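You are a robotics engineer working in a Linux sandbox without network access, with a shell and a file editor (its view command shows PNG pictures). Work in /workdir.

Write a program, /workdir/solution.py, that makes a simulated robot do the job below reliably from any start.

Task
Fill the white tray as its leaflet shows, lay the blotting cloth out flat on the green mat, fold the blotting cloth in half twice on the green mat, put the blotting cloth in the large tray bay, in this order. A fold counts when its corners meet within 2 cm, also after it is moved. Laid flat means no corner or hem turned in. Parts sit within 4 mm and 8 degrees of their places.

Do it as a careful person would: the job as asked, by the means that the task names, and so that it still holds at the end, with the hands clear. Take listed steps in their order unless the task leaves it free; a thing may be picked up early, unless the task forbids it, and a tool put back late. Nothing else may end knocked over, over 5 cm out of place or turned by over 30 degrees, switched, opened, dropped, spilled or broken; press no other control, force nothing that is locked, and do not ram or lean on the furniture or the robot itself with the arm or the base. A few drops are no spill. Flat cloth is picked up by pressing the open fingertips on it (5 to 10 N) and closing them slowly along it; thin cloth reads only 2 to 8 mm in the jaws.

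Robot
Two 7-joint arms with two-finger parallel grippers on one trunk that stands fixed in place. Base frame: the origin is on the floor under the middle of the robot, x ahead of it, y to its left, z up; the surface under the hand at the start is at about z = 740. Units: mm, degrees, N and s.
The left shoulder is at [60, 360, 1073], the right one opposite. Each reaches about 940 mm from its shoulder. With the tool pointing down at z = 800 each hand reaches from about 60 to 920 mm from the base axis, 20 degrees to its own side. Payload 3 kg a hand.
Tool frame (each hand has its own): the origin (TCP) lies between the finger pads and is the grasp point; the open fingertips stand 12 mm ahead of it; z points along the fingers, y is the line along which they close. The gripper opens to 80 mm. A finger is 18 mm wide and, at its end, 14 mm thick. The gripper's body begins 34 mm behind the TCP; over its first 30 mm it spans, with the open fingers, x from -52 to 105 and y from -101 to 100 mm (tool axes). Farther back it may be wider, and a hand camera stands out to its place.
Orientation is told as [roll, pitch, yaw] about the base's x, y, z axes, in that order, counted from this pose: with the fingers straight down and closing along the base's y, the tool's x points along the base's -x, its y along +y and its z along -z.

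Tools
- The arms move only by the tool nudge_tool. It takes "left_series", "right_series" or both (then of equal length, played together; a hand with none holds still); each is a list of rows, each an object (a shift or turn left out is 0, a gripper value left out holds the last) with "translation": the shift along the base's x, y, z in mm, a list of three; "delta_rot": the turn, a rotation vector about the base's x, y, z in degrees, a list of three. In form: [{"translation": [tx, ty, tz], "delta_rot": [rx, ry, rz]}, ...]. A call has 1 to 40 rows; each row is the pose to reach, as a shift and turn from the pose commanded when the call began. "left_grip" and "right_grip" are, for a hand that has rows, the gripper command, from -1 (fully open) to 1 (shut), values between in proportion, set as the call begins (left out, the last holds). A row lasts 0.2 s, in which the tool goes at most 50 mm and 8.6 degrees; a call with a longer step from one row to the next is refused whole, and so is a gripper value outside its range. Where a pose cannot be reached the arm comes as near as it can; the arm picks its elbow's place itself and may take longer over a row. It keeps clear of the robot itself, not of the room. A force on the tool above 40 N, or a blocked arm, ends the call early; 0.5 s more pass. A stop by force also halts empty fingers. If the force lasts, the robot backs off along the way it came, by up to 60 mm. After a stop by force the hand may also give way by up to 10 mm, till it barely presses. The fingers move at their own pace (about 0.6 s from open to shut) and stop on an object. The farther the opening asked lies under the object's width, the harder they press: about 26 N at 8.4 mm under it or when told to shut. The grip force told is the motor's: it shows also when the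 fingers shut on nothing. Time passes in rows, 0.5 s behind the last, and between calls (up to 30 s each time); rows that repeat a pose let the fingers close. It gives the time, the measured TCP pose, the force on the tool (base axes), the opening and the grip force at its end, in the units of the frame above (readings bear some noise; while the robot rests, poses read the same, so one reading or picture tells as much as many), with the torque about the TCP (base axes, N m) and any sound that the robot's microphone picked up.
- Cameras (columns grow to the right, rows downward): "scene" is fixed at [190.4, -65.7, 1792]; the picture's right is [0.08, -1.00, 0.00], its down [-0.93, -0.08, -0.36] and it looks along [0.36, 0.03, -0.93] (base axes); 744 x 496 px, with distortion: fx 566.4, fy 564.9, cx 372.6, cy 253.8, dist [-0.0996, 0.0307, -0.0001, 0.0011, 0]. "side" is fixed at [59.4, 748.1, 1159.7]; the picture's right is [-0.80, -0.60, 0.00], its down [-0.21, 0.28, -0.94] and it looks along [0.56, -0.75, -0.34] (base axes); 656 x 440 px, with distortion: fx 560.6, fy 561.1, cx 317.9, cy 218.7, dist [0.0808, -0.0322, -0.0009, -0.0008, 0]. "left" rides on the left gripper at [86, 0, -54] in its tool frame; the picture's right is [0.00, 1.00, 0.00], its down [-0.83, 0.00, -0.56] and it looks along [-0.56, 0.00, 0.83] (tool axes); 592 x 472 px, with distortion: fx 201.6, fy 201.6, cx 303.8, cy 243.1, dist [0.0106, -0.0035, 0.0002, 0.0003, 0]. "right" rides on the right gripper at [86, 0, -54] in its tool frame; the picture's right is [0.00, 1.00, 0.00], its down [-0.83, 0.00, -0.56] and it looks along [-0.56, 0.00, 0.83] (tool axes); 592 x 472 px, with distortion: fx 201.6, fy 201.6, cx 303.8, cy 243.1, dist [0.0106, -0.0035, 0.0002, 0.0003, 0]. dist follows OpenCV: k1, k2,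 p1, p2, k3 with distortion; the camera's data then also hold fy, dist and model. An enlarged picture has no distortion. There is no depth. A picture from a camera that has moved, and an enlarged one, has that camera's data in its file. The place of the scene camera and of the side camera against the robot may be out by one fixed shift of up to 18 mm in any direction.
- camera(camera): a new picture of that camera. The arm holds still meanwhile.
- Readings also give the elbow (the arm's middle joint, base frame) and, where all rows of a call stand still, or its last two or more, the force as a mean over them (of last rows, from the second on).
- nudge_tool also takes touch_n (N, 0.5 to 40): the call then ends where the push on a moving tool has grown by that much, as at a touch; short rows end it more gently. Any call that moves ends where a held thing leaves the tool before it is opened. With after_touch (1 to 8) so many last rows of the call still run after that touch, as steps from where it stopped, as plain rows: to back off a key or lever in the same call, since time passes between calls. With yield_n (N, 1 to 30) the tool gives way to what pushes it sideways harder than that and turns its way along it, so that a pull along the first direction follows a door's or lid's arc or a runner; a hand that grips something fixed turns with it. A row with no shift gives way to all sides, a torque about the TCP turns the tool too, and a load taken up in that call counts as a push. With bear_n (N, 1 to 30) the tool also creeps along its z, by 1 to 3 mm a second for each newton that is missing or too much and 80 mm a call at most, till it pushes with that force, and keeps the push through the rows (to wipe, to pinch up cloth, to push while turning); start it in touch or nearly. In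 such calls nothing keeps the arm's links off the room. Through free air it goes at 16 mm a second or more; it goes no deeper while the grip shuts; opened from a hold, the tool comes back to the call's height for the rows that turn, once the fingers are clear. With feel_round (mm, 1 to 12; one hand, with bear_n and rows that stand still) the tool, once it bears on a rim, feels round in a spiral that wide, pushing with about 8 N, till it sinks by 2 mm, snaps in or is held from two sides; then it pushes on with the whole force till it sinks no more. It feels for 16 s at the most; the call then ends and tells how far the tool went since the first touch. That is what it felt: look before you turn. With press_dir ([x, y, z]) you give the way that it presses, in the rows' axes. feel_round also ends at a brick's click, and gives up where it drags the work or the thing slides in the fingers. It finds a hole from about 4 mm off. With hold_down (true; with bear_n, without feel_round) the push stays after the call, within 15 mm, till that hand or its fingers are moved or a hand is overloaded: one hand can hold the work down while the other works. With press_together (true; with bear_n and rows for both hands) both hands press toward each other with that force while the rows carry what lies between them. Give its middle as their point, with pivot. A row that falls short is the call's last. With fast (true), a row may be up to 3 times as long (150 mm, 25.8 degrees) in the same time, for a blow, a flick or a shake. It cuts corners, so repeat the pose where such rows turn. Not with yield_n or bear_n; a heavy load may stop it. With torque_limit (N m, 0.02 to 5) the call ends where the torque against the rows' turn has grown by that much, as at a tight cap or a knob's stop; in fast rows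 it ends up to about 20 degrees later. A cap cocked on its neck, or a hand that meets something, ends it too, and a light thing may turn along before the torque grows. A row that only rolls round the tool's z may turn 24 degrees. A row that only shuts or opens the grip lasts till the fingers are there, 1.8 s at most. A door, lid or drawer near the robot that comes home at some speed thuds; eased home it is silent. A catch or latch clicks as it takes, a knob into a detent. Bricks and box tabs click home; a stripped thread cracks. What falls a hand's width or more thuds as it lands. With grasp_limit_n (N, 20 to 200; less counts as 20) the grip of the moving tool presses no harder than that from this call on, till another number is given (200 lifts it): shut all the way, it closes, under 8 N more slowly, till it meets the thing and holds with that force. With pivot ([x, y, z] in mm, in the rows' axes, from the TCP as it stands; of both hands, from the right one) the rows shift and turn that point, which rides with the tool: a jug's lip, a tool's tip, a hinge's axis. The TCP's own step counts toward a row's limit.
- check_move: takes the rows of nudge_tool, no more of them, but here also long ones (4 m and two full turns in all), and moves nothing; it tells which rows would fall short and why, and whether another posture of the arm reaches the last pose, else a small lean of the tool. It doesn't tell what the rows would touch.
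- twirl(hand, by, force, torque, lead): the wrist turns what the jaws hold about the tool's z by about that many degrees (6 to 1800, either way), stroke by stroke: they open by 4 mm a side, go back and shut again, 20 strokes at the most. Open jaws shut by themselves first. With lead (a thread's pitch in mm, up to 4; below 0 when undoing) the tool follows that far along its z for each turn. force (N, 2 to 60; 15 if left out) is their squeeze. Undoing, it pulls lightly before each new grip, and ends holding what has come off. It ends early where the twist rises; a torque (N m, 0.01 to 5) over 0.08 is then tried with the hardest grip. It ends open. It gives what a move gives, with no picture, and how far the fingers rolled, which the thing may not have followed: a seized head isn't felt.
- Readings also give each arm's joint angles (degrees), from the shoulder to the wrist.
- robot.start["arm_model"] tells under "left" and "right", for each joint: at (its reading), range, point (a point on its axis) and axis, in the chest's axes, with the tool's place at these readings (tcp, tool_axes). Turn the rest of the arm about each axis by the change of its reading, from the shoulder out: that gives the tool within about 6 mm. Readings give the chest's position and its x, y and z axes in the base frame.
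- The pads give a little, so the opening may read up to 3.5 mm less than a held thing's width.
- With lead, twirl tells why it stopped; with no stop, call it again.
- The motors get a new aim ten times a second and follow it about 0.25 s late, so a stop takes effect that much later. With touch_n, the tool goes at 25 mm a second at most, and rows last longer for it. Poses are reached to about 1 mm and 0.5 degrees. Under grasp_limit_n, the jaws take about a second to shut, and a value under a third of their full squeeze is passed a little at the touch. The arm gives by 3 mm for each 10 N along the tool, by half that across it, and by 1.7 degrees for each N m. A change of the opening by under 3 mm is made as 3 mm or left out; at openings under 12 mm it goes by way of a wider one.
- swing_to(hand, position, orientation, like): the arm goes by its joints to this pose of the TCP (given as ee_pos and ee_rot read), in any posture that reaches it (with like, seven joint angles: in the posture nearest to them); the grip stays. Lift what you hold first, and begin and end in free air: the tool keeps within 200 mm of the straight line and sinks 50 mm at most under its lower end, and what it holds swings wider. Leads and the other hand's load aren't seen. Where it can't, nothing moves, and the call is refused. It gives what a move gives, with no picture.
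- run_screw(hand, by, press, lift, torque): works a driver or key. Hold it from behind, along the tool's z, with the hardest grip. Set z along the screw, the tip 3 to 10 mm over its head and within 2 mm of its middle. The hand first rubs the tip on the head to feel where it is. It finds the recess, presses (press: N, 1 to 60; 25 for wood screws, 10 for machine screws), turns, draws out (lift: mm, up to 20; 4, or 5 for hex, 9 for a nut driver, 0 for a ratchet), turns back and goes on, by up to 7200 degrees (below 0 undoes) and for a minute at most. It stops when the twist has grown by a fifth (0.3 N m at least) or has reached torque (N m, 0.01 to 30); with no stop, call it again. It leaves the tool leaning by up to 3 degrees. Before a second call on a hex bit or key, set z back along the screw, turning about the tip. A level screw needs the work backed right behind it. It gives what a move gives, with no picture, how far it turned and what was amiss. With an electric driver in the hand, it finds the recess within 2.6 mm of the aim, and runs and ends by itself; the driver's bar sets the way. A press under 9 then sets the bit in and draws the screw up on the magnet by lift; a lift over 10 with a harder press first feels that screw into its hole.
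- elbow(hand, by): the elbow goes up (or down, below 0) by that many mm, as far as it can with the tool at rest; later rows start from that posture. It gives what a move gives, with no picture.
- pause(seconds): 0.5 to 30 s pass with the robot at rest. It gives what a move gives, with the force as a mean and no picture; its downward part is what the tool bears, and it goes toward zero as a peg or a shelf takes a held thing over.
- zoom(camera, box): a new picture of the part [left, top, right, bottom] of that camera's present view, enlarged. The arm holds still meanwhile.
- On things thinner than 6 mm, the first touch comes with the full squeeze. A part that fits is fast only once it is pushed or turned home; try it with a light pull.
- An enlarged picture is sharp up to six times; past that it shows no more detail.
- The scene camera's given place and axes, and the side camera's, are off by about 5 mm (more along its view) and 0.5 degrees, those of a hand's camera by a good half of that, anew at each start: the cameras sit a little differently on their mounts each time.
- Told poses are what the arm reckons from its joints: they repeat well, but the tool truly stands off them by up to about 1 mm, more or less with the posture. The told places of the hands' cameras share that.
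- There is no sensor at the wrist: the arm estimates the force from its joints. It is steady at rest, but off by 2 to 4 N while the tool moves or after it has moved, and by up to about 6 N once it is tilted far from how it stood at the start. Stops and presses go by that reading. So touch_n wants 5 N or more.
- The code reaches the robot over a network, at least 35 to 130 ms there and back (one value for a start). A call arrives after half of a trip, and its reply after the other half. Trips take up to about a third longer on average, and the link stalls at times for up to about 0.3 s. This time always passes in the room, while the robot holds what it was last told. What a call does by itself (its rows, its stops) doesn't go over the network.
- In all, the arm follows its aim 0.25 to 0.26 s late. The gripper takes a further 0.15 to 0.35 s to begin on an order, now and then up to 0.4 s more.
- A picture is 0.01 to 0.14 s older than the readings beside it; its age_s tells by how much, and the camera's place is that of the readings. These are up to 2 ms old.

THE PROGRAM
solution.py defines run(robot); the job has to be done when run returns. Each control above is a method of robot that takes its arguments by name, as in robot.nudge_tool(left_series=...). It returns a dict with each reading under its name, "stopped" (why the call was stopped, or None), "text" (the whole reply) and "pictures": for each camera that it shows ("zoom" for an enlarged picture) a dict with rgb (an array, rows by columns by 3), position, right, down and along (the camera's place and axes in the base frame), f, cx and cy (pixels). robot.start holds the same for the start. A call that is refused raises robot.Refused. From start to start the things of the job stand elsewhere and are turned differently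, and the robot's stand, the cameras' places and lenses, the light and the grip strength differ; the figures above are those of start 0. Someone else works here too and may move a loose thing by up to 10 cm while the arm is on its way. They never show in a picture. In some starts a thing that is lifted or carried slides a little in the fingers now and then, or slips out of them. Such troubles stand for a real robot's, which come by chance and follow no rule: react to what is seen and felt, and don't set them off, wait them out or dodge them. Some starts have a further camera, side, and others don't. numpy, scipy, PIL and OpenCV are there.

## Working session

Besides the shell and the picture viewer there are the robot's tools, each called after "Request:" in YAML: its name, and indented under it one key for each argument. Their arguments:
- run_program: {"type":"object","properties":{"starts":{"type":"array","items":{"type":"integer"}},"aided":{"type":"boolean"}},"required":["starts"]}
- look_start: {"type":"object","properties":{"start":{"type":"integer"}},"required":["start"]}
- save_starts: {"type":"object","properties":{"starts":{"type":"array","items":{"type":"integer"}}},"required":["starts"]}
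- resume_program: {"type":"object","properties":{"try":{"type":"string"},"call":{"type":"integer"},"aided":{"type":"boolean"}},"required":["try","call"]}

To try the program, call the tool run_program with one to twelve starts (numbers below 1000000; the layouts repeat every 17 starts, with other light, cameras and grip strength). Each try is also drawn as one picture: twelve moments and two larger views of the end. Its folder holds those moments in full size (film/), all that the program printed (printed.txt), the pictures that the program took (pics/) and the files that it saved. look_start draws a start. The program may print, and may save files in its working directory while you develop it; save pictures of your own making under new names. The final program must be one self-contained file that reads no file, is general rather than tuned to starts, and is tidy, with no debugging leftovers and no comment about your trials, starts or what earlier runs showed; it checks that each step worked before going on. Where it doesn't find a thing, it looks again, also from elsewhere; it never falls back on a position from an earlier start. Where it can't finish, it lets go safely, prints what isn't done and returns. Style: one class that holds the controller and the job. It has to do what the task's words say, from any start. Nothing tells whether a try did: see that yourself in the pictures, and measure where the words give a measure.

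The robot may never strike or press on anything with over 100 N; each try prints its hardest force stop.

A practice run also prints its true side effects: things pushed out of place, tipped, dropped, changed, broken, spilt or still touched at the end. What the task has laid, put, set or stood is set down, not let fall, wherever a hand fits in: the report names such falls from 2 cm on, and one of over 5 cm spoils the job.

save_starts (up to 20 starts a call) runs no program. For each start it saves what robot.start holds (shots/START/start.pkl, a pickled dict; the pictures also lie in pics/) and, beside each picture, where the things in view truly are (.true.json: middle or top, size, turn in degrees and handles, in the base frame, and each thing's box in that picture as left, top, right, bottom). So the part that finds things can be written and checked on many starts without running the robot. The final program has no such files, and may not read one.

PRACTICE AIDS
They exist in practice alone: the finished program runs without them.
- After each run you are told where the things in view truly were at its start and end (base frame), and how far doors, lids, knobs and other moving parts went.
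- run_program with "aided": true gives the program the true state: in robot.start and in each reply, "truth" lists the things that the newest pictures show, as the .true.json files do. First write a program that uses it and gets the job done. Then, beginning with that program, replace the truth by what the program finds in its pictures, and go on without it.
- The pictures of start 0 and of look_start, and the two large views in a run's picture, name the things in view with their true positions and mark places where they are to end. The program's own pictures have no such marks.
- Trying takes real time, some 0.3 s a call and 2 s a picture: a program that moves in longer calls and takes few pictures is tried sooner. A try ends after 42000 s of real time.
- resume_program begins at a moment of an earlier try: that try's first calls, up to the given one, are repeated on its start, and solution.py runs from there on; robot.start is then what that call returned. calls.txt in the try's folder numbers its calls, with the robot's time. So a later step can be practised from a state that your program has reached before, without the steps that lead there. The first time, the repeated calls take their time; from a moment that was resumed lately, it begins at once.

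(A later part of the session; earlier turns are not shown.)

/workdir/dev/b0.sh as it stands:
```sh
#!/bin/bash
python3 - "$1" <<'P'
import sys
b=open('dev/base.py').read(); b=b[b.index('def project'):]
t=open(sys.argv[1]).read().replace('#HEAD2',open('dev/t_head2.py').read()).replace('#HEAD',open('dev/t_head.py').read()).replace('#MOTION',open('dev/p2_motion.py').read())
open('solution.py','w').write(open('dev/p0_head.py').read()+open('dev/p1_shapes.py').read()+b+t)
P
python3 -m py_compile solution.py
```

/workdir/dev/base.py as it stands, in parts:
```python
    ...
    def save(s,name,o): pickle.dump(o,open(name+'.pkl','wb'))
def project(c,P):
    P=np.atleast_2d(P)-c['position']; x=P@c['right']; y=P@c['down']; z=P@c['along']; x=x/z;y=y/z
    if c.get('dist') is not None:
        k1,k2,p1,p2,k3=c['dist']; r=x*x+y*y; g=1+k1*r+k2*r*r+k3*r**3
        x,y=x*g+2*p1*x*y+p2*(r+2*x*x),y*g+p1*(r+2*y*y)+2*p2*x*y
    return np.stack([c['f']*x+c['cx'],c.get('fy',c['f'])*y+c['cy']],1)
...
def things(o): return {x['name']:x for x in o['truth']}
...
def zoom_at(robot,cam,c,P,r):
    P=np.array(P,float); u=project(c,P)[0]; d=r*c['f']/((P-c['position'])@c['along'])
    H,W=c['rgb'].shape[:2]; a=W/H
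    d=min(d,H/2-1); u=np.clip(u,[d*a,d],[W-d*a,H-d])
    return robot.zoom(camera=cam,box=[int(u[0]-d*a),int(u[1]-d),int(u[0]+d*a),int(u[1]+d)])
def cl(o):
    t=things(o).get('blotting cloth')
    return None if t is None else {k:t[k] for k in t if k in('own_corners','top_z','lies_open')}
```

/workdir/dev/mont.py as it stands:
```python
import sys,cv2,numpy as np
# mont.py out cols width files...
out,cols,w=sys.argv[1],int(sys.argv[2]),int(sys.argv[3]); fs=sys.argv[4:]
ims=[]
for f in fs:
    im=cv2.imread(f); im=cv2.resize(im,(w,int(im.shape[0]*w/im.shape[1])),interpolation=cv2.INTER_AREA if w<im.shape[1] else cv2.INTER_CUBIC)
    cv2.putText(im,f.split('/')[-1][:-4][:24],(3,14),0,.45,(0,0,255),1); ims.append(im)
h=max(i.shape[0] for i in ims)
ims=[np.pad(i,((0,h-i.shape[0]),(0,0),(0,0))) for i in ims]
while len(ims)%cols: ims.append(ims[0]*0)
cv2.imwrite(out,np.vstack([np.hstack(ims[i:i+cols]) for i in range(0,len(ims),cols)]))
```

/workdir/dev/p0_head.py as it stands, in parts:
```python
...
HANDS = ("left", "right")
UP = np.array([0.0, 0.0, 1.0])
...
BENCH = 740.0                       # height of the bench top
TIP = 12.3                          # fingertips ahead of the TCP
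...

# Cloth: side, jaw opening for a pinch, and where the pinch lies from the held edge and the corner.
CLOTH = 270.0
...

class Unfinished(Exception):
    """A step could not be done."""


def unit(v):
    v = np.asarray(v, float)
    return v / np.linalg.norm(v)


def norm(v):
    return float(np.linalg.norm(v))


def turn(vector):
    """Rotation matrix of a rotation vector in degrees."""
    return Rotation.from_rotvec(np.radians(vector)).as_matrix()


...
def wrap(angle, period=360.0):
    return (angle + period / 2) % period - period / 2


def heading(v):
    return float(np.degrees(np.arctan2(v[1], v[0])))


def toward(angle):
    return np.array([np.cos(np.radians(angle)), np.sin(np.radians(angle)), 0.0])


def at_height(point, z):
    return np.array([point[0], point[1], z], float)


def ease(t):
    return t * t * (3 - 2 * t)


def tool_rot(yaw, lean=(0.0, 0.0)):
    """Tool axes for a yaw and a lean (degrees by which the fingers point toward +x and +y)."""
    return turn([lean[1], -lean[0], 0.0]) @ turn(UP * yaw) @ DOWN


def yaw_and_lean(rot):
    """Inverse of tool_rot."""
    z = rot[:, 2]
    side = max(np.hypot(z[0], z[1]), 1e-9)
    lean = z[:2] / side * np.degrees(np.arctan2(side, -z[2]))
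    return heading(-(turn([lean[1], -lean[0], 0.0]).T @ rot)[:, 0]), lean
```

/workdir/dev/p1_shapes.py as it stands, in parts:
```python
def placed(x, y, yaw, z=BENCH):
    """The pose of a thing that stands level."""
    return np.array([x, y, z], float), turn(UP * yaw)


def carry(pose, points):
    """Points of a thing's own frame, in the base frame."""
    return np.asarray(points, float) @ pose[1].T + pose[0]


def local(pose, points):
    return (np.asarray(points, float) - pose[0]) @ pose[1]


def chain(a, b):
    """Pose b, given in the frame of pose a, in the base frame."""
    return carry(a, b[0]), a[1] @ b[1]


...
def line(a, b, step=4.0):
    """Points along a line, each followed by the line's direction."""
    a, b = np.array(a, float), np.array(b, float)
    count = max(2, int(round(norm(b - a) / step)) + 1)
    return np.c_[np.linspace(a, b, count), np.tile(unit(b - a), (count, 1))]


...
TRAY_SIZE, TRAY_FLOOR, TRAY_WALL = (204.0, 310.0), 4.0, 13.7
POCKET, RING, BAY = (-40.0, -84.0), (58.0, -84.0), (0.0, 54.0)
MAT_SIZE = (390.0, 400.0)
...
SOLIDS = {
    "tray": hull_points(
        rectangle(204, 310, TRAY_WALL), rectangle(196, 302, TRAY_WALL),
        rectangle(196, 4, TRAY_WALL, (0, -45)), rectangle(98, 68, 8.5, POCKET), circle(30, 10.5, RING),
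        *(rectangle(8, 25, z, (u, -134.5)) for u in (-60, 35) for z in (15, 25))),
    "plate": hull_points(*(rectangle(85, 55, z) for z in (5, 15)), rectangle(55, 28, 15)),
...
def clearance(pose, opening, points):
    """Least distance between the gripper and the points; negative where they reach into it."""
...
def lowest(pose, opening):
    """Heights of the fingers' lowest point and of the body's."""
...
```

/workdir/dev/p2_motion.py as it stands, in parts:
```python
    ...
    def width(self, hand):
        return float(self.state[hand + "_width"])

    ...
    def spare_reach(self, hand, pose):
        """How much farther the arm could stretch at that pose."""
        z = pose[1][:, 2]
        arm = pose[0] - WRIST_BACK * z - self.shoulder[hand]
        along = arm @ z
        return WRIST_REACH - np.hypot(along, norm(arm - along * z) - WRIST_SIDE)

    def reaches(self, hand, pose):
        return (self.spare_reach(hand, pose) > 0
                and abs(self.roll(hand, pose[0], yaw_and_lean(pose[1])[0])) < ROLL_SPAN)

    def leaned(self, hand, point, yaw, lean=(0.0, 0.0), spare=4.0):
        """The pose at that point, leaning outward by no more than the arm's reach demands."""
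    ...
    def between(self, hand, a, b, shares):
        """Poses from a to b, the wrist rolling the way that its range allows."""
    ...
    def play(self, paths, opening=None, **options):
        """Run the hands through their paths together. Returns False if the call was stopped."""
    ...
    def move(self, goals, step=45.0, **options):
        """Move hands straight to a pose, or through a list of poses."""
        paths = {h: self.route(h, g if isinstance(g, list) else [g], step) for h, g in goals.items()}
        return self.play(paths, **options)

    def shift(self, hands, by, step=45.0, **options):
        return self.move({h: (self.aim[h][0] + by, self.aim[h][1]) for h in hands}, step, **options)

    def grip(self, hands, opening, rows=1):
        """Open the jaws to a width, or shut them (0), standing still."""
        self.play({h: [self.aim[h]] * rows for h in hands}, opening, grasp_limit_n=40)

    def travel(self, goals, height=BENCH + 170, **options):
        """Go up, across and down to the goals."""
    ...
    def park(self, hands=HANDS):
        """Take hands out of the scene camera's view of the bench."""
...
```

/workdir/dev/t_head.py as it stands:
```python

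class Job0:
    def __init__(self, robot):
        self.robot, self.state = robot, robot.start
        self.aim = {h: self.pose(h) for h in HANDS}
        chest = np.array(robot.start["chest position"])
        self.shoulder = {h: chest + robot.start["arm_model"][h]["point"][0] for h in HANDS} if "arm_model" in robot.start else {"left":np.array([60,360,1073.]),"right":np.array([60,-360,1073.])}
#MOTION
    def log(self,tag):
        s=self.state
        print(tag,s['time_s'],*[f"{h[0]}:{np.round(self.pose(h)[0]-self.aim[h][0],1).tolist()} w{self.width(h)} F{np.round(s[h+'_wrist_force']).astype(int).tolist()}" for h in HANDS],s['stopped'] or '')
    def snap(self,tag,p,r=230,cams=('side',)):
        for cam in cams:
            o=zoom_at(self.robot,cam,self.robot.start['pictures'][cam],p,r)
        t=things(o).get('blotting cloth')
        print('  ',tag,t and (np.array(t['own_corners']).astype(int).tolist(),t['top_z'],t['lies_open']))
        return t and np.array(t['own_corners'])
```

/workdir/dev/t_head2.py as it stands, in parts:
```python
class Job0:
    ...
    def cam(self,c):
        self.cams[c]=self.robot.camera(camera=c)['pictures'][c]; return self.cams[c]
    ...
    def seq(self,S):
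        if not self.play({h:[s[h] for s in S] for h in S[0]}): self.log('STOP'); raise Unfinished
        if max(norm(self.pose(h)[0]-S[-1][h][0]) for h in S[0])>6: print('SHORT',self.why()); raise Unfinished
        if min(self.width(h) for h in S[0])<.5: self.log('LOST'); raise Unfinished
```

View /tmp/a.png

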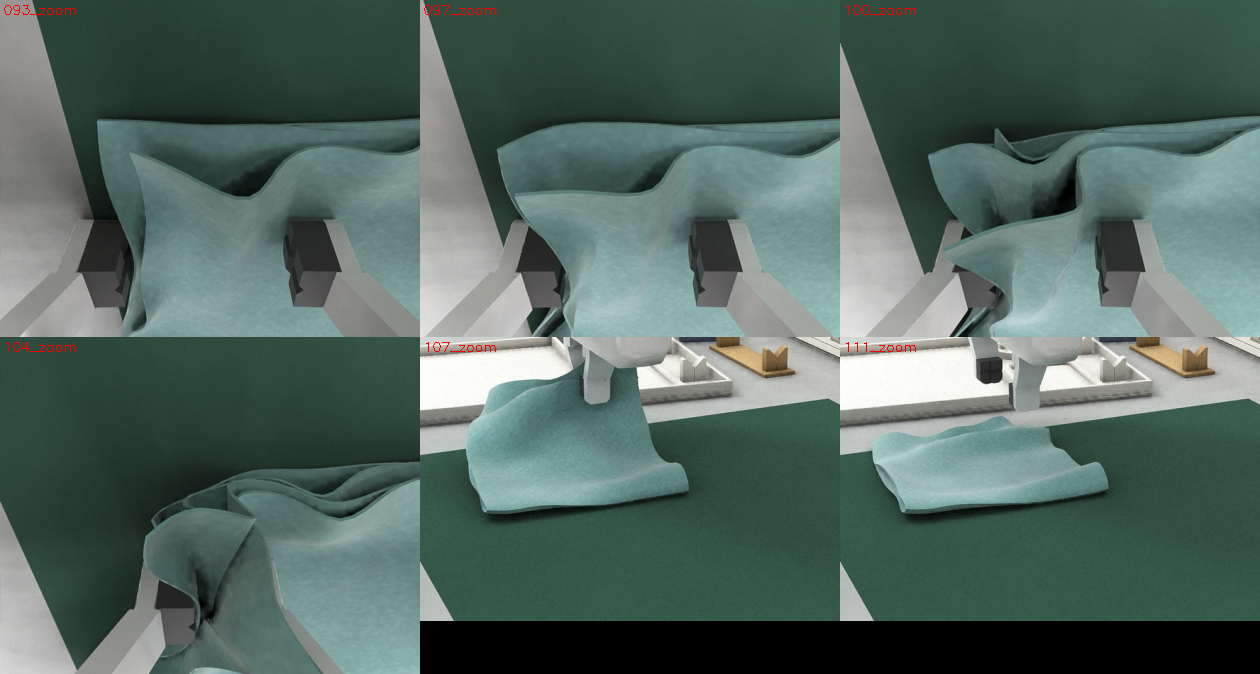

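```bash
cd /workdir
cat > dev/t_butt.py <<'E'
#HEAD2
    def view(self,h): self.robot.zoom(camera=h,box=[164,200,444,420])
    def corners(self,p):
        T=things(zoom_at(self.robot,'side',self.cams.get('side') or self.cam('side'),p,120))['blotting cloth']; C=np.array(T['own_corners'],float)
        print('   gap %.0f'%np.linalg.norm(C[:,None]-C,axis=2).max(),C.astype(int).tolist(),T['top_z']); return C,np.array(T['centre'],float)
    def run(self):
        T=things(self.robot.start)['blotting cloth']; C=np.array(T['own_corners'],float); M=np.array(T['centre'],float); h='right'; z=BENCH+TIP; ctr=np.array([520,-330,740.])
        for i,(w,depth) in enumerate(((80,24),(80,24),(80,20),(80,28))):
            ang=heading(M-C.mean(0)) if i else 225; d=toward(ang); rot=tool_rot(ang)
            u,v=toward(ang+45),toward(ang-45); c=u*(C@u).min()+v*(C@v).min(); p=c+d*depth
            self.travel({h:(at_height(p,z+20),rot)},opening=w)
            self.move({h:(at_height(p,z-4),rot)},4); self.view(h)
            self.grip([h],0); self.grip([h],0,1); print(round(ang),'w',self.width(h)); self.view(h)
            a=self.aim[h][0]; hang=170
            self.seq([{h:(at_height(a+d*90*k*k,z+4+k*(hang+20)),rot)} for k in ease(np.arange(1,15)/14)])
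            t=toward(225); rot=tool_rot(225); end=ctr-t*(95-depth)
            def P(s,zz): return {h:(at_height(end+t*s,z+zz),rot)}
            a=self.aim[h][0]; b=P(hang+15,hang+20)[h][0]
            self.seq([{h:(a+k*(b-a),rot)} for k in ease(np.arange(1,7)/6)]+[P(hang+15,hang+20)]*2)
            self.seq([P((hang+15)*(1-k),6+(hang+14)*(1-k)**1.25) for k in np.arange(1,21)/20])
            self.grip([h],70,4); self.shift([h],UP*80,15)
            C,M=self.corners(ctr)
def run(robot):
    try: Job0(robot).run()
    except Unfinished: pass
E
bash dev/b0.sh dev/t_butt.py
```

```text
(no output)
```

Request:
resume_program:
  try: "019_start10"
  call: 64
  aided: true

```text
start 10: the program ran to its end; ended at 212 s after 49 calls; force stops 4, the hardest at 43 N; side effects: none; picture: runs/030_start10/film.png
truly, at the start (base frame, mm): build-up tray middle [529.0, -44.0, 752.0], turned 89.0 degrees; welled mixing plate middle [750.0, 101.0, 747.0], turned -105.0 degrees; rinsing cup middle [703.0, 217.0, 765.0], turned 73.0 degrees; build-up brush middle [779.0, 215.0, 744.0], turned 101.0 degrees; blotting cloth middle [522.0, 196.0, 742.0], its own corners [[376.0, 233.0, 741.0], [398.0, 106.0, 741.0], [655.0, 98.0, 741.0], [606.0, 127.0, 752.0]], 59% lying open; green mat top [555.0, -355.0, 740.0], turned -90.0 degrees; large tray bay top [475.0, -43.0, 744.0], turned 89.0 degrees; premolar section middle [800.0, -203.0, 762.0], turned -90.0 degrees; premolar die middle [800.0, -244.0, 760.0], turned -90.0 degrees; wooden brush rest middle [745.0, -23.0, 752.0], turned -90.0 degrees; incisor section middle [801.0, -286.0, 763.0], turned -90.0 degrees; molar die middle [800.0, -328.0, 760.0], turned -90.0 degrees
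truly, at the end (base frame, mm): build-up tray middle [534.0, 1.0, 752.0], turned 85.0 degrees; welled mixing plate middle [750.0, 101.0, 747.0], turned -105.0 degrees; rinsing cup middle [703.0, 217.0, 765.0], turned 73.0 degrees; build-up brush middle [779.0, 215.0, 744.0], turned 101.0 degrees; blotting cloth middle [521.0, -330.0, 751.0], its own corners [[593.0, -280.0, 741.0], [586.0, -292.0, 741.0], [584.0, -271.0, 752.0], [584.0, -265.0, 745.0]], 23% lying open; green mat top [555.0, -355.0, 740.0], turned -90.0 degrees; large tray bay top [480.0, 6.0, 744.0], turned 85.0 degrees; incisor section middle [801.0, -286.0, 763.0], turned -90.0 degrees; premolar die middle [800.0, -244.0, 760.0], turned -90.0 degrees; molar die middle [800.0, -328.0, 760.0], turned -90.0 degrees; premolar section middle [800.0, -203.0, 762.0], turned -90.0 degrees; single molar section middle [845.0, -286.0, 762.0], turned -90.0 degrees; canine die middle [845.0, -244.0, 760.0], turned -90.0 degrees; canine section middle [845.0, -328.0, 763.0], turned -90.0 degrees; die rack middle [845.0, -265.0, 753.0], turned -90.0 degrees; double molar section middle [845.0, -202.0, 762.0], turned -90.0 degrees
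225 w 2.9
   gap 12 [[581, -267, 741], [579, -266, 741], [580, -271, 749], [583, -260, 751]] 764.0
-134 w 2.9
   gap 16 [[587, -270, 741], [581, -271, 741], [584, -273, 753], [588, -264, 754]] 766.0
-139 w 4.7
   gap 23 [[591, -272, 741], [585, -280, 741], [585, -268, 754], [588, -260, 752]] 772.0
-138 w 3.2
   gap 27 [[593, -280, 741], [586, -292, 741], [584, -271, 752], [584, -265, 745]] 774.0
```

```bash
cd /workdir; sed -n '65,90p' runs/030_start10/calls.txt | awk '{printf "%s:%s %s | ", $1,$2,substr($4,1,1)}'; python3 dev/mont.py /tmp/a.png 3 400 $(ls runs/030_start10/pics/*zoom.png | tail -12 | head -9)
```

```text
65:124.8 n | 66:126.6 n | 67:126.7 z | 68:127.8 n | 69:130.2 n | 70:130.2 z | 71:133.7 n | 72:135.9 n | 73:140.6 n | 74:142.8 n | 75:144.6 n | 76:144.7 c | 77:144.8 z | 78:146.6 n | 79:148.4 n | 80:148.5 z | 81:149.5 n | 82:151.9 n | 83:152.0 z | 84:155.5 n | 85:157.7 n | 86:162.4 n | 87:164.6 n | 88:166.4 n | 89:166.5 z | 90:168.3 n | 
```

View /tmp/a.png

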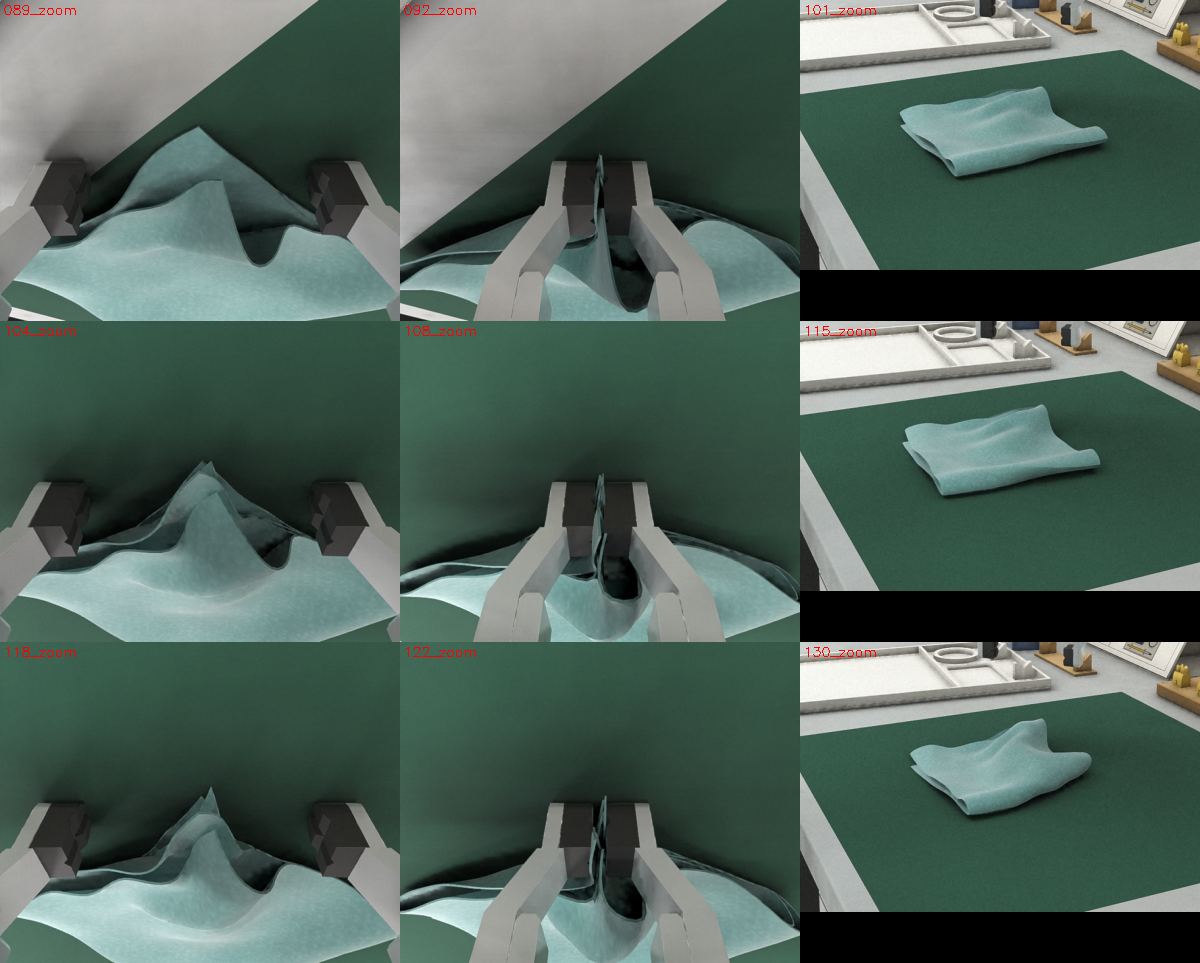

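```bash
cd /workdir
python3 - <<'E'
s=open('dev/p0_head.py').read()
a=s.index('# Cloth: side'); b=s.index('class Unfinished')
s=s[:a]+'''# Cloth: its side, the jaws' opening for a pinch, and how far from a side edge the pinch is made.
CLOTH, PINCH, PINCH_SIDE = 270.0, 38.0, 14.0


'''+s[b:]
open('dev/p0_head.py','w').write(s)
E
cat > dev/p5_cloth.py <<'E'

    # ---------------------------------------------------------------- holding cloth

    def tips(self, hand, point, yaw, opening=0.0, lean=(0.0, 0.0)):
        """The pose that puts the fingertips at a point, leaning outward if the reach demands it."""
        rot = self.leaned(hand, point + UP * TIP, yaw, lean, spare=8.0)[1]
        tcp = point - TIP * rot[:, 2]
        return tcp + UP * (point[2] - lowest((tcp, rot), opening)[0]), rot

    def level_tips(self, hand, point, yaw, opening):
        """As tips, but with both fingertips at one height: the hand leans only across its jaws."""
        for pitch in sorted(range(-30, 31, 2), key=abs):
            rot = tool_rot(yaw, pitch * toward(yaw)[:2])
            tcp = point - TIP * rot[:, 2]
            pose = tcp + UP * (point[2] - lowest((tcp, rot), opening)[0]), rot
            if self.spare_reach(hand, pose) > 4:
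                break
        return pose

    def pinch(self, poses):
        """Press open fingertips on one layer of cloth and close them along it."""
        self.move({h: (p - UP * 3.5, r) for h, (p, r) in poses.items()}, step=6)
        self.grip(list(poses), 0)
        self.grip(list(poses), 0)
        return self.holds_cloth(poses)

    def holds_cloth(self, hands):
        return all(self.width(hand) > 0.8 for hand in hands)

    def carry_cloth(self, steps):
        """Lead the hands through poses, step by step, and check that they still hold the cloth."""
        hands = list(steps[0])
        if not self.play({h: [step[h] for step in steps] for h in hands}) or not self.holds_cloth(hands):
            raise Unfinished("the cloth left the fingers")
        if any(norm(self.pose(h)[0] - steps[-1][h][0]) > 8 for h in hands):
            raise Unfinished("the arms could not follow the cloth's way")

    def pair(self, middle, angle, span):
        """Both hands on a level line of that heading, the left one ahead, their cameras outward."""
        half = toward(angle) * span / 2
        return {"left": self.tips("left", middle + half, angle + 180),
                "right": self.tips("right", middle - half, angle)}

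    # ---------------------------------------------------------------- laying the cloth out

    def cloth_place(self):
        """Middle of the flat cloth on the mat: near the robot and as far left as the tray allows."""
        tray = local(self.mat, carry(self.tray, SOLIDS["tray"]))
        left = np.clip(tray[:, 1].min() - 28, CLOTH + 6 - MAT_SIZE[1] / 2, MAT_SIZE[1] / 2 - 15)
        return carry(self.mat, [14 + CLOTH / 2 - MAT_SIZE[0] / 2, left - CLOTH / 2, 0])

    def lay_out(self):
        near, far = self.see_cloth_edge()
        along = unit(far - near)
        angle, inward = heading(along), np.cross(UP, along)
        spots = {"right": near + along * PINCH_SIDE, "left": far - along * PINCH_SIDE}
        poses = {}
        for hand, yaw in (("right", angle), ("left", angle + 180)):
            poses[hand] = self.level_tips(hand, spots[hand] + inward * (PINCH / 2 + 5), yaw, PINCH)
            self.travel({hand: (poses[hand][0] + UP * 16, poses[hand][1])}, opening=PINCH)
        if not self.pinch(poses):
            raise Unfinished("the cloth's corners could not be pinched")
        hang, span = CLOTH - PINCH - 5, CLOTH - 2 * PINCH_SIDE - 3
        pivot = at_height(self.aim["right"][0], BENCH + 4)
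        first_span = norm((self.aim["left"][0] - pivot)[:2])
        steps = []
        for k in ease(np.arange(1, 21) / 20):
            turned = angle + (90 - angle) * k ** 1.5
            width = first_span + (span - first_span) * min(1, 3 * k)
            middle = pivot + toward(turned) * width / 2 + [40 * k, 0, (hang + 85) * k]
            steps.append(self.pair(middle, turned, width))
        self.carry_cloth(steps)
        self.note("lifted")
        place, ahead = self.cloth_place(), self.mat[1][:, 0]
        square = heading(ahead) + 90
        touch = place - ahead * (CLOTH / 2 + 12)
        end = place + ahead * (hang - CLOTH / 2 + 4)
        over = at_height(touch, middle[2])
        steps = [self.pair(middle + (over - middle) * [k ** 2, k, k], 90 + (square - 90) * k, span)
                 for k in ease(np.arange(1, 25) / 24)]
        steps += [self.pair(touch + UP * (hang + z), square, span) for z in (75, 55, 35, 22, 18)]
        self.carry_cloth(steps)
        self.carry_cloth([self.pair(touch + (end - touch) * k + UP * (7 + (hang + 11) * (1 - k) ** 1.15), square, span)
                          for k in np.arange(1, 25) / 24])
        self.release_flat(ahead)
        self.park()
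        print('wanted', place.round()[:2].tolist())

    def release_flat(self, ahead):
        mode = self.variant['flat']
        if mode == 0:
            self.grip(HANDS, 30, 3)
            self.shift(HANDS, ahead * 25, 6)
        elif mode == 1:
            self.shift(HANDS, -UP * 7.5, 4)
            self.grip(HANDS, PINCH, 3)
            self.shift(HANDS, ahead * 12, 6)
        else:
            self.shift(HANDS, UP * 6, 4)
            self.grip(HANDS, 60, 3)
        self.shift(HANDS, UP * 50, 15)

    # ---------------------------------------------------------------- folding

    def fold_across(self):
        """First fold: both hands lift the cloth's middle line and lay it down toward the robot."""
        near_left, near_right, far_right, far_left = self.see_cloth()
        left, right = (near_left + far_left) / 2, (near_right + far_right) / 2
        along = unit(left - right)
        angle = heading(along)
        poses = {"right": self.level_tips("right", right + along * PINCH_SIDE, angle, PINCH),
                 "left": self.level_tips("left", left - along * PINCH_SIDE, angle + 180, PINCH)}
        for hand, (point, rot) in poses.items():
            self.travel({hand: (point + UP * 16, rot)}, opening=PINCH)
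        if not self.pinch(poses):
            raise Unfinished("the cloth's middle line could not be pinched")
        middle, span = (left + right) / 2, norm(left - right) - 2 * PINCH_SIDE
        hang, ahead = (CLOTH - PINCH) / 2, np.cross(along, UP)
        self.carry_cloth([self.pair(middle + UP * (6 + (hang + 12) * k), angle, span)
                          for k in ease(np.arange(1, 11) / 10)])
        way = [(45 * k, hang + 18) for k in (0.2, 0.5, 0.8, 1)]
        way += [(45 - (hang + 20) * k, hang + 18 - (hang + 6) * k) for k in np.arange(1, 15) / 14]
        way += [(19 - hang, 8), (15 - hang, 6)]
        self.carry_cloth([self.pair(middle + ahead * s + UP * z, angle, span) for s, z in way])
        self.grip(HANDS, 24, 3)
        self.move({h: [(self.aim[h][0] - ahead * 18 + UP * 8, self.aim[h][1]),
                       (self.aim[h][0] - ahead * 30 + UP * 45, self.aim[h][1])] for h in HANDS}, 12)
        self.park()

    def fold_over(self):
        """Second fold: one hand takes the strip's left end and carries it over to the right end."""
        hand, opening, inset = "right", self.variant['w2'], self.variant['d2']
        near_left, near_right, far_right, far_left = self.see_cloth()
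        along = unit(far_right - far_left)
        back, yaw = np.cross(along, UP), heading(along) + 270
        spot = far_left + back * inset + along * (opening / 2 - 4)
        tilted = tool_rot(yaw, along[:2] * np.degrees(1.15 / (opening + 14.5)))
        self.travel({hand: (spot + UP * (TIP + 18), tilted)}, opening=opening)
        self.move({hand: (spot + UP * (TIP - 5), tilted)}, 6)
        start = self.aim[hand][0]
        self.play({hand: [(start + along * (opening / 2 - 2) * k, tilted) for k in (0.1, 0.45, 0.8, 1, 1, 1)]},
                  0, grasp_limit_n=40)
        self.grip([hand], 0)
        print('w', self.width(hand))
        start = at_height(self.aim[hand][0], BENCH + 6)
        end = far_right + back * inset - along * (opening - 13) + UP * 14
        self.carry_cloth([{hand: self.tips(hand, start + (end - start) * k + UP * 74 * np.sin(np.pi * k), yaw)}
                          for k in ease(np.arange(1, 21) / 20)])
        self.grip([hand], self.variant['o2'], 3)
        self.shift([hand], -UP * 6, 6)
        self.shift([hand], along * 70, 6)
        self.shift([hand], UP * 40, 15)
        self.park()

    # ---------------------------------------------------------------- putting the cloth away

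    def put_away(self):
        """Take the packet by its open corner, where all four layers end, and lay it in the bay."""
        hand, depth, hang = "right", 24.0, 170.0
        corner, inward = self.see_open_corner()
        yaw = heading(inward)
        spot = corner + inward * depth
        self.travel({hand: (spot + UP * (TIP + 24), tool_rot(yaw))}, opening=80)
        self.move({hand: (spot + UP * (TIP - 1.0), tool_rot(yaw))}, 6)
        self.grip([hand], 0)
        print('stop', self.state['stopped'])
        self.grip([hand], 0)
        print('w', self.width(hand))
        self.carry_cloth([{hand: self.tips(hand, spot + inward * 80 * k * k + UP * (4 + (hang + 75) * k), yaw)}
                          for k in ease(np.arange(1, 17) / 16)])
        bay = carry(self.tray, [*BAY, TRAY_FLOOR])
        options = []
        for angle in heading(self.tray[1][:, 0]) + np.array([45, 135, 225, 315]):
            end, touch = bay - toward(angle) * (95 - depth), bay + toward(angle) * 100
            pose = self.tips(hand, end + UP * 6, angle)
            roll = abs(self.roll(hand, end, angle))
            options.append((abs(wrap(angle - yaw)) + 10 * max(0, roll - 130)
                            + 30 * norm(yaw_and_lean(pose[1])[1])
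                            + 50 * max(0, 8 - clearance(pose, 60, self.parts_in_tray())), angle, end, touch))
        _, angle, end, touch = min(options, key=lambda option: option[0])
        over = self.tips(hand, at_height(touch, BENCH + hang + 79), angle)
        steps = [{hand: pose} for pose in self.between(hand, self.aim[hand], over, ease(np.arange(1, 21) / 20))]
        steps += [{hand: self.tips(hand, touch + UP * (hang + z), angle)} for z in (65, 45, 28, 20)]
        self.carry_cloth(steps)
        self.carry_cloth([{hand: self.tips(hand, touch + (end - touch) * k + UP * (6 + (hang + 14) * (1 - k) ** 1.25), angle)}
                          for k in np.arange(1, 21) / 20])
        self.grip([hand], 64, 4)
        self.shift([hand], UP * 80, 15)
        self.park()
E
cat > dev/t_aid.py <<'E'

    def __init__(self, robot):
        self.robot, self.state = robot, robot.start
        self.aim = {h: self.pose(h) for h in HANDS}
        self.shoulder = {"left":np.array([60,360,1073.]),"right":np.array([60,-360,1073.])}
        self.cams={}
    def T(self):
        self.cams['scene']=(o:=self.robot.camera(camera='scene'))['pictures']['scene']; return things(o)
    def note(self,tag): pass
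    def report(self,tag,r=200):
        t=self.T()['blotting cloth']; t=things(zoom_at(self.robot,'scene',self.cams['scene'],t['centre'],r))['blotting cloth']; C=np.array(t['own_corners'],float)
        D=np.linalg.norm(C[:,None]-C,axis=2)
        print(tag,{'flat':lambda:(t['lies_open'],[round(D[i,(i+1)%4]) for i in range(4)],t['top_z'],C.mean(0)[:2].round().tolist()),'fold1':lambda:(np.round(C[0]-C[3]).tolist(),np.round(C[1]-C[2]).tolist()) if D[0,3]<D[0,1] else (np.round(C[0]-C[1]).tolist(),np.round(C[3]-C[2]).tolist())}.get(tag,lambda:(round(D.max()),(C-C.mean(0)).round().astype(int).tolist(),t['top_z']))())
    def see_cloth_edge(self):
        C=np.array(self.T()['blotting cloth']['own_corners'],float); C[:,2]=BENCH; return C[1],C[2]
    def see_cloth(self):
        C=np.array(self.T()['blotting cloth']['own_corners'],float); C[:,2]=BENCH; m=C.mean(0)
        if np.ptp(C[:,0])<120:
            C=C[np.argsort(C[:,1])]; R,L=C[:2].mean(0),C[2:].mean(0); L[1]=C[3,1]; b=np.cross(unit(R-L),UP)*135; return L+b,R+b,R,L
        return [C[np.argmax((C-m)@d)] for d in ([-1,1,0],[-1,-1,0],[1,-1,0],[1,1,0])]
    def see_open_corner(self):
        t=self.T()['blotting cloth']; C=np.array(t['own_corners'],float); ang=heading(np.array(t['centre'])-C.mean(0)); u,v=toward(ang+45),toward(ang-45)
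        return u*(C@u).min()+v*(C@v).min()+UP*BENCH,toward(ang)
    def parts_in_tray(self): return carry(self.tray,SOLIDS['cup']+[*RING,4])
    def make_room(self,C):
        tray=self.tray; edge=line(C[0],C[1])[:,:3]; best=None; C=np.array(C)
        free=lambda t:carry(t,SOLIDS['tray'])[:,1].min()-(self.mat[0][1]-200)
        def gap(t,P): return np.linalg.norm((np.abs(local(t,P)[:,:2])-[102,155]).clip(0),axis=1).min()
        for dy in range(-40,41,5):
            for da in range(-20,21,5):
                t=(tray[0]+[0,dy,0],turn(UP*da)@tray[1])
                cost=max(0,305-free(t))+2*max(0,16-gap(t,edge))+2*max(0,22-gap(t,C))+.1*abs(dy)+.3*abs(da)+3*bool(dy or da)
                if best is None or cost<best[0]: best=cost,t,dy,da
        if not any(best[2:]): return
        G=[]
        for p,yaw in (((0,153,0),0),((100,40,0),90),((-100,40,0),90)):
            for h in HANDS:
                for f in (0,180):
                    g=(np.array(p)+UP*(6.5+TIP),tool_rot(yaw+f)); a,b=chain(tray,g),chain(best[1],g)
                    if self.reaches(h,a) and self.reaches(h,b): G.append((-norm(b[0]-a[0])+.1*abs(self.roll(h,a[0],yaw_and_lean(a[1])[0])),h,a,b))
        _,h,a,b=min(G,key=lambda g:g[0])
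        self.travel({h:(a[0]+UP*20,a[1])},opening=24); self.move({h:a},8); self.grip([h],0); self.move({h:b},6)
        self.grip([h],24); self.shift([h],UP*40); self.park()
        t=self.T()['build-up tray']; self.tray=placed(*t['centre'][:2],t['yaw'])
    def run(self):
        g=np.random.default_rng(); self.variant=dict(flat=int(g.integers(3)),w2=int(g.choice([42,46,52])),d2=int(g.choice([48,56])),o2=int(g.choice([20,40]))); print(*self.variant.values())
        self.park(); T=self.T(); tr=T['build-up tray']; self.tray=placed(*tr['centre'][:2],tr['yaw']); self.mat=placed(*T['green mat']['top'][:2],0)
        try:
            self.make_room(self.see_cloth_edge())
            self.lay_out(); self.report('flat'); self.fold_across(); self.report('fold1'); self.fold_over(); self.report('fold2',130); self.put_away(); self.report('bay',130)
        except Unfinished as e: print(e,[self.width(h) for h in HANDS],[self.pose(h)[0].round().tolist() for h in HANDS],self.state['stopped'],[l[:200] for l in self.state['text'].split('\n') if 'short' in l])
def run(robot): Job(robot).run()
E
cat > dev/b1.sh <<'E'
#!/bin/bash
# aided cloth build: b1.sh [stub file]
python3 - "${1:-dev/t_aid.py}" <<'P'
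import sys
r=lambda n:open(n).read()
b=r('dev/base.py'); b=b[b.index('def project'):]
open('solution.py','w').write(r('dev/p0_head.py')+r('dev/p1_shapes.py')+b+'class Job:\n'+r('dev/p2_motion.py')+r('dev/p5_cloth.py')+r(sys.argv[1]))
P
python3 -m py_compile solution.py
E
bash dev/b1.sh
```

```text
(no output)
```

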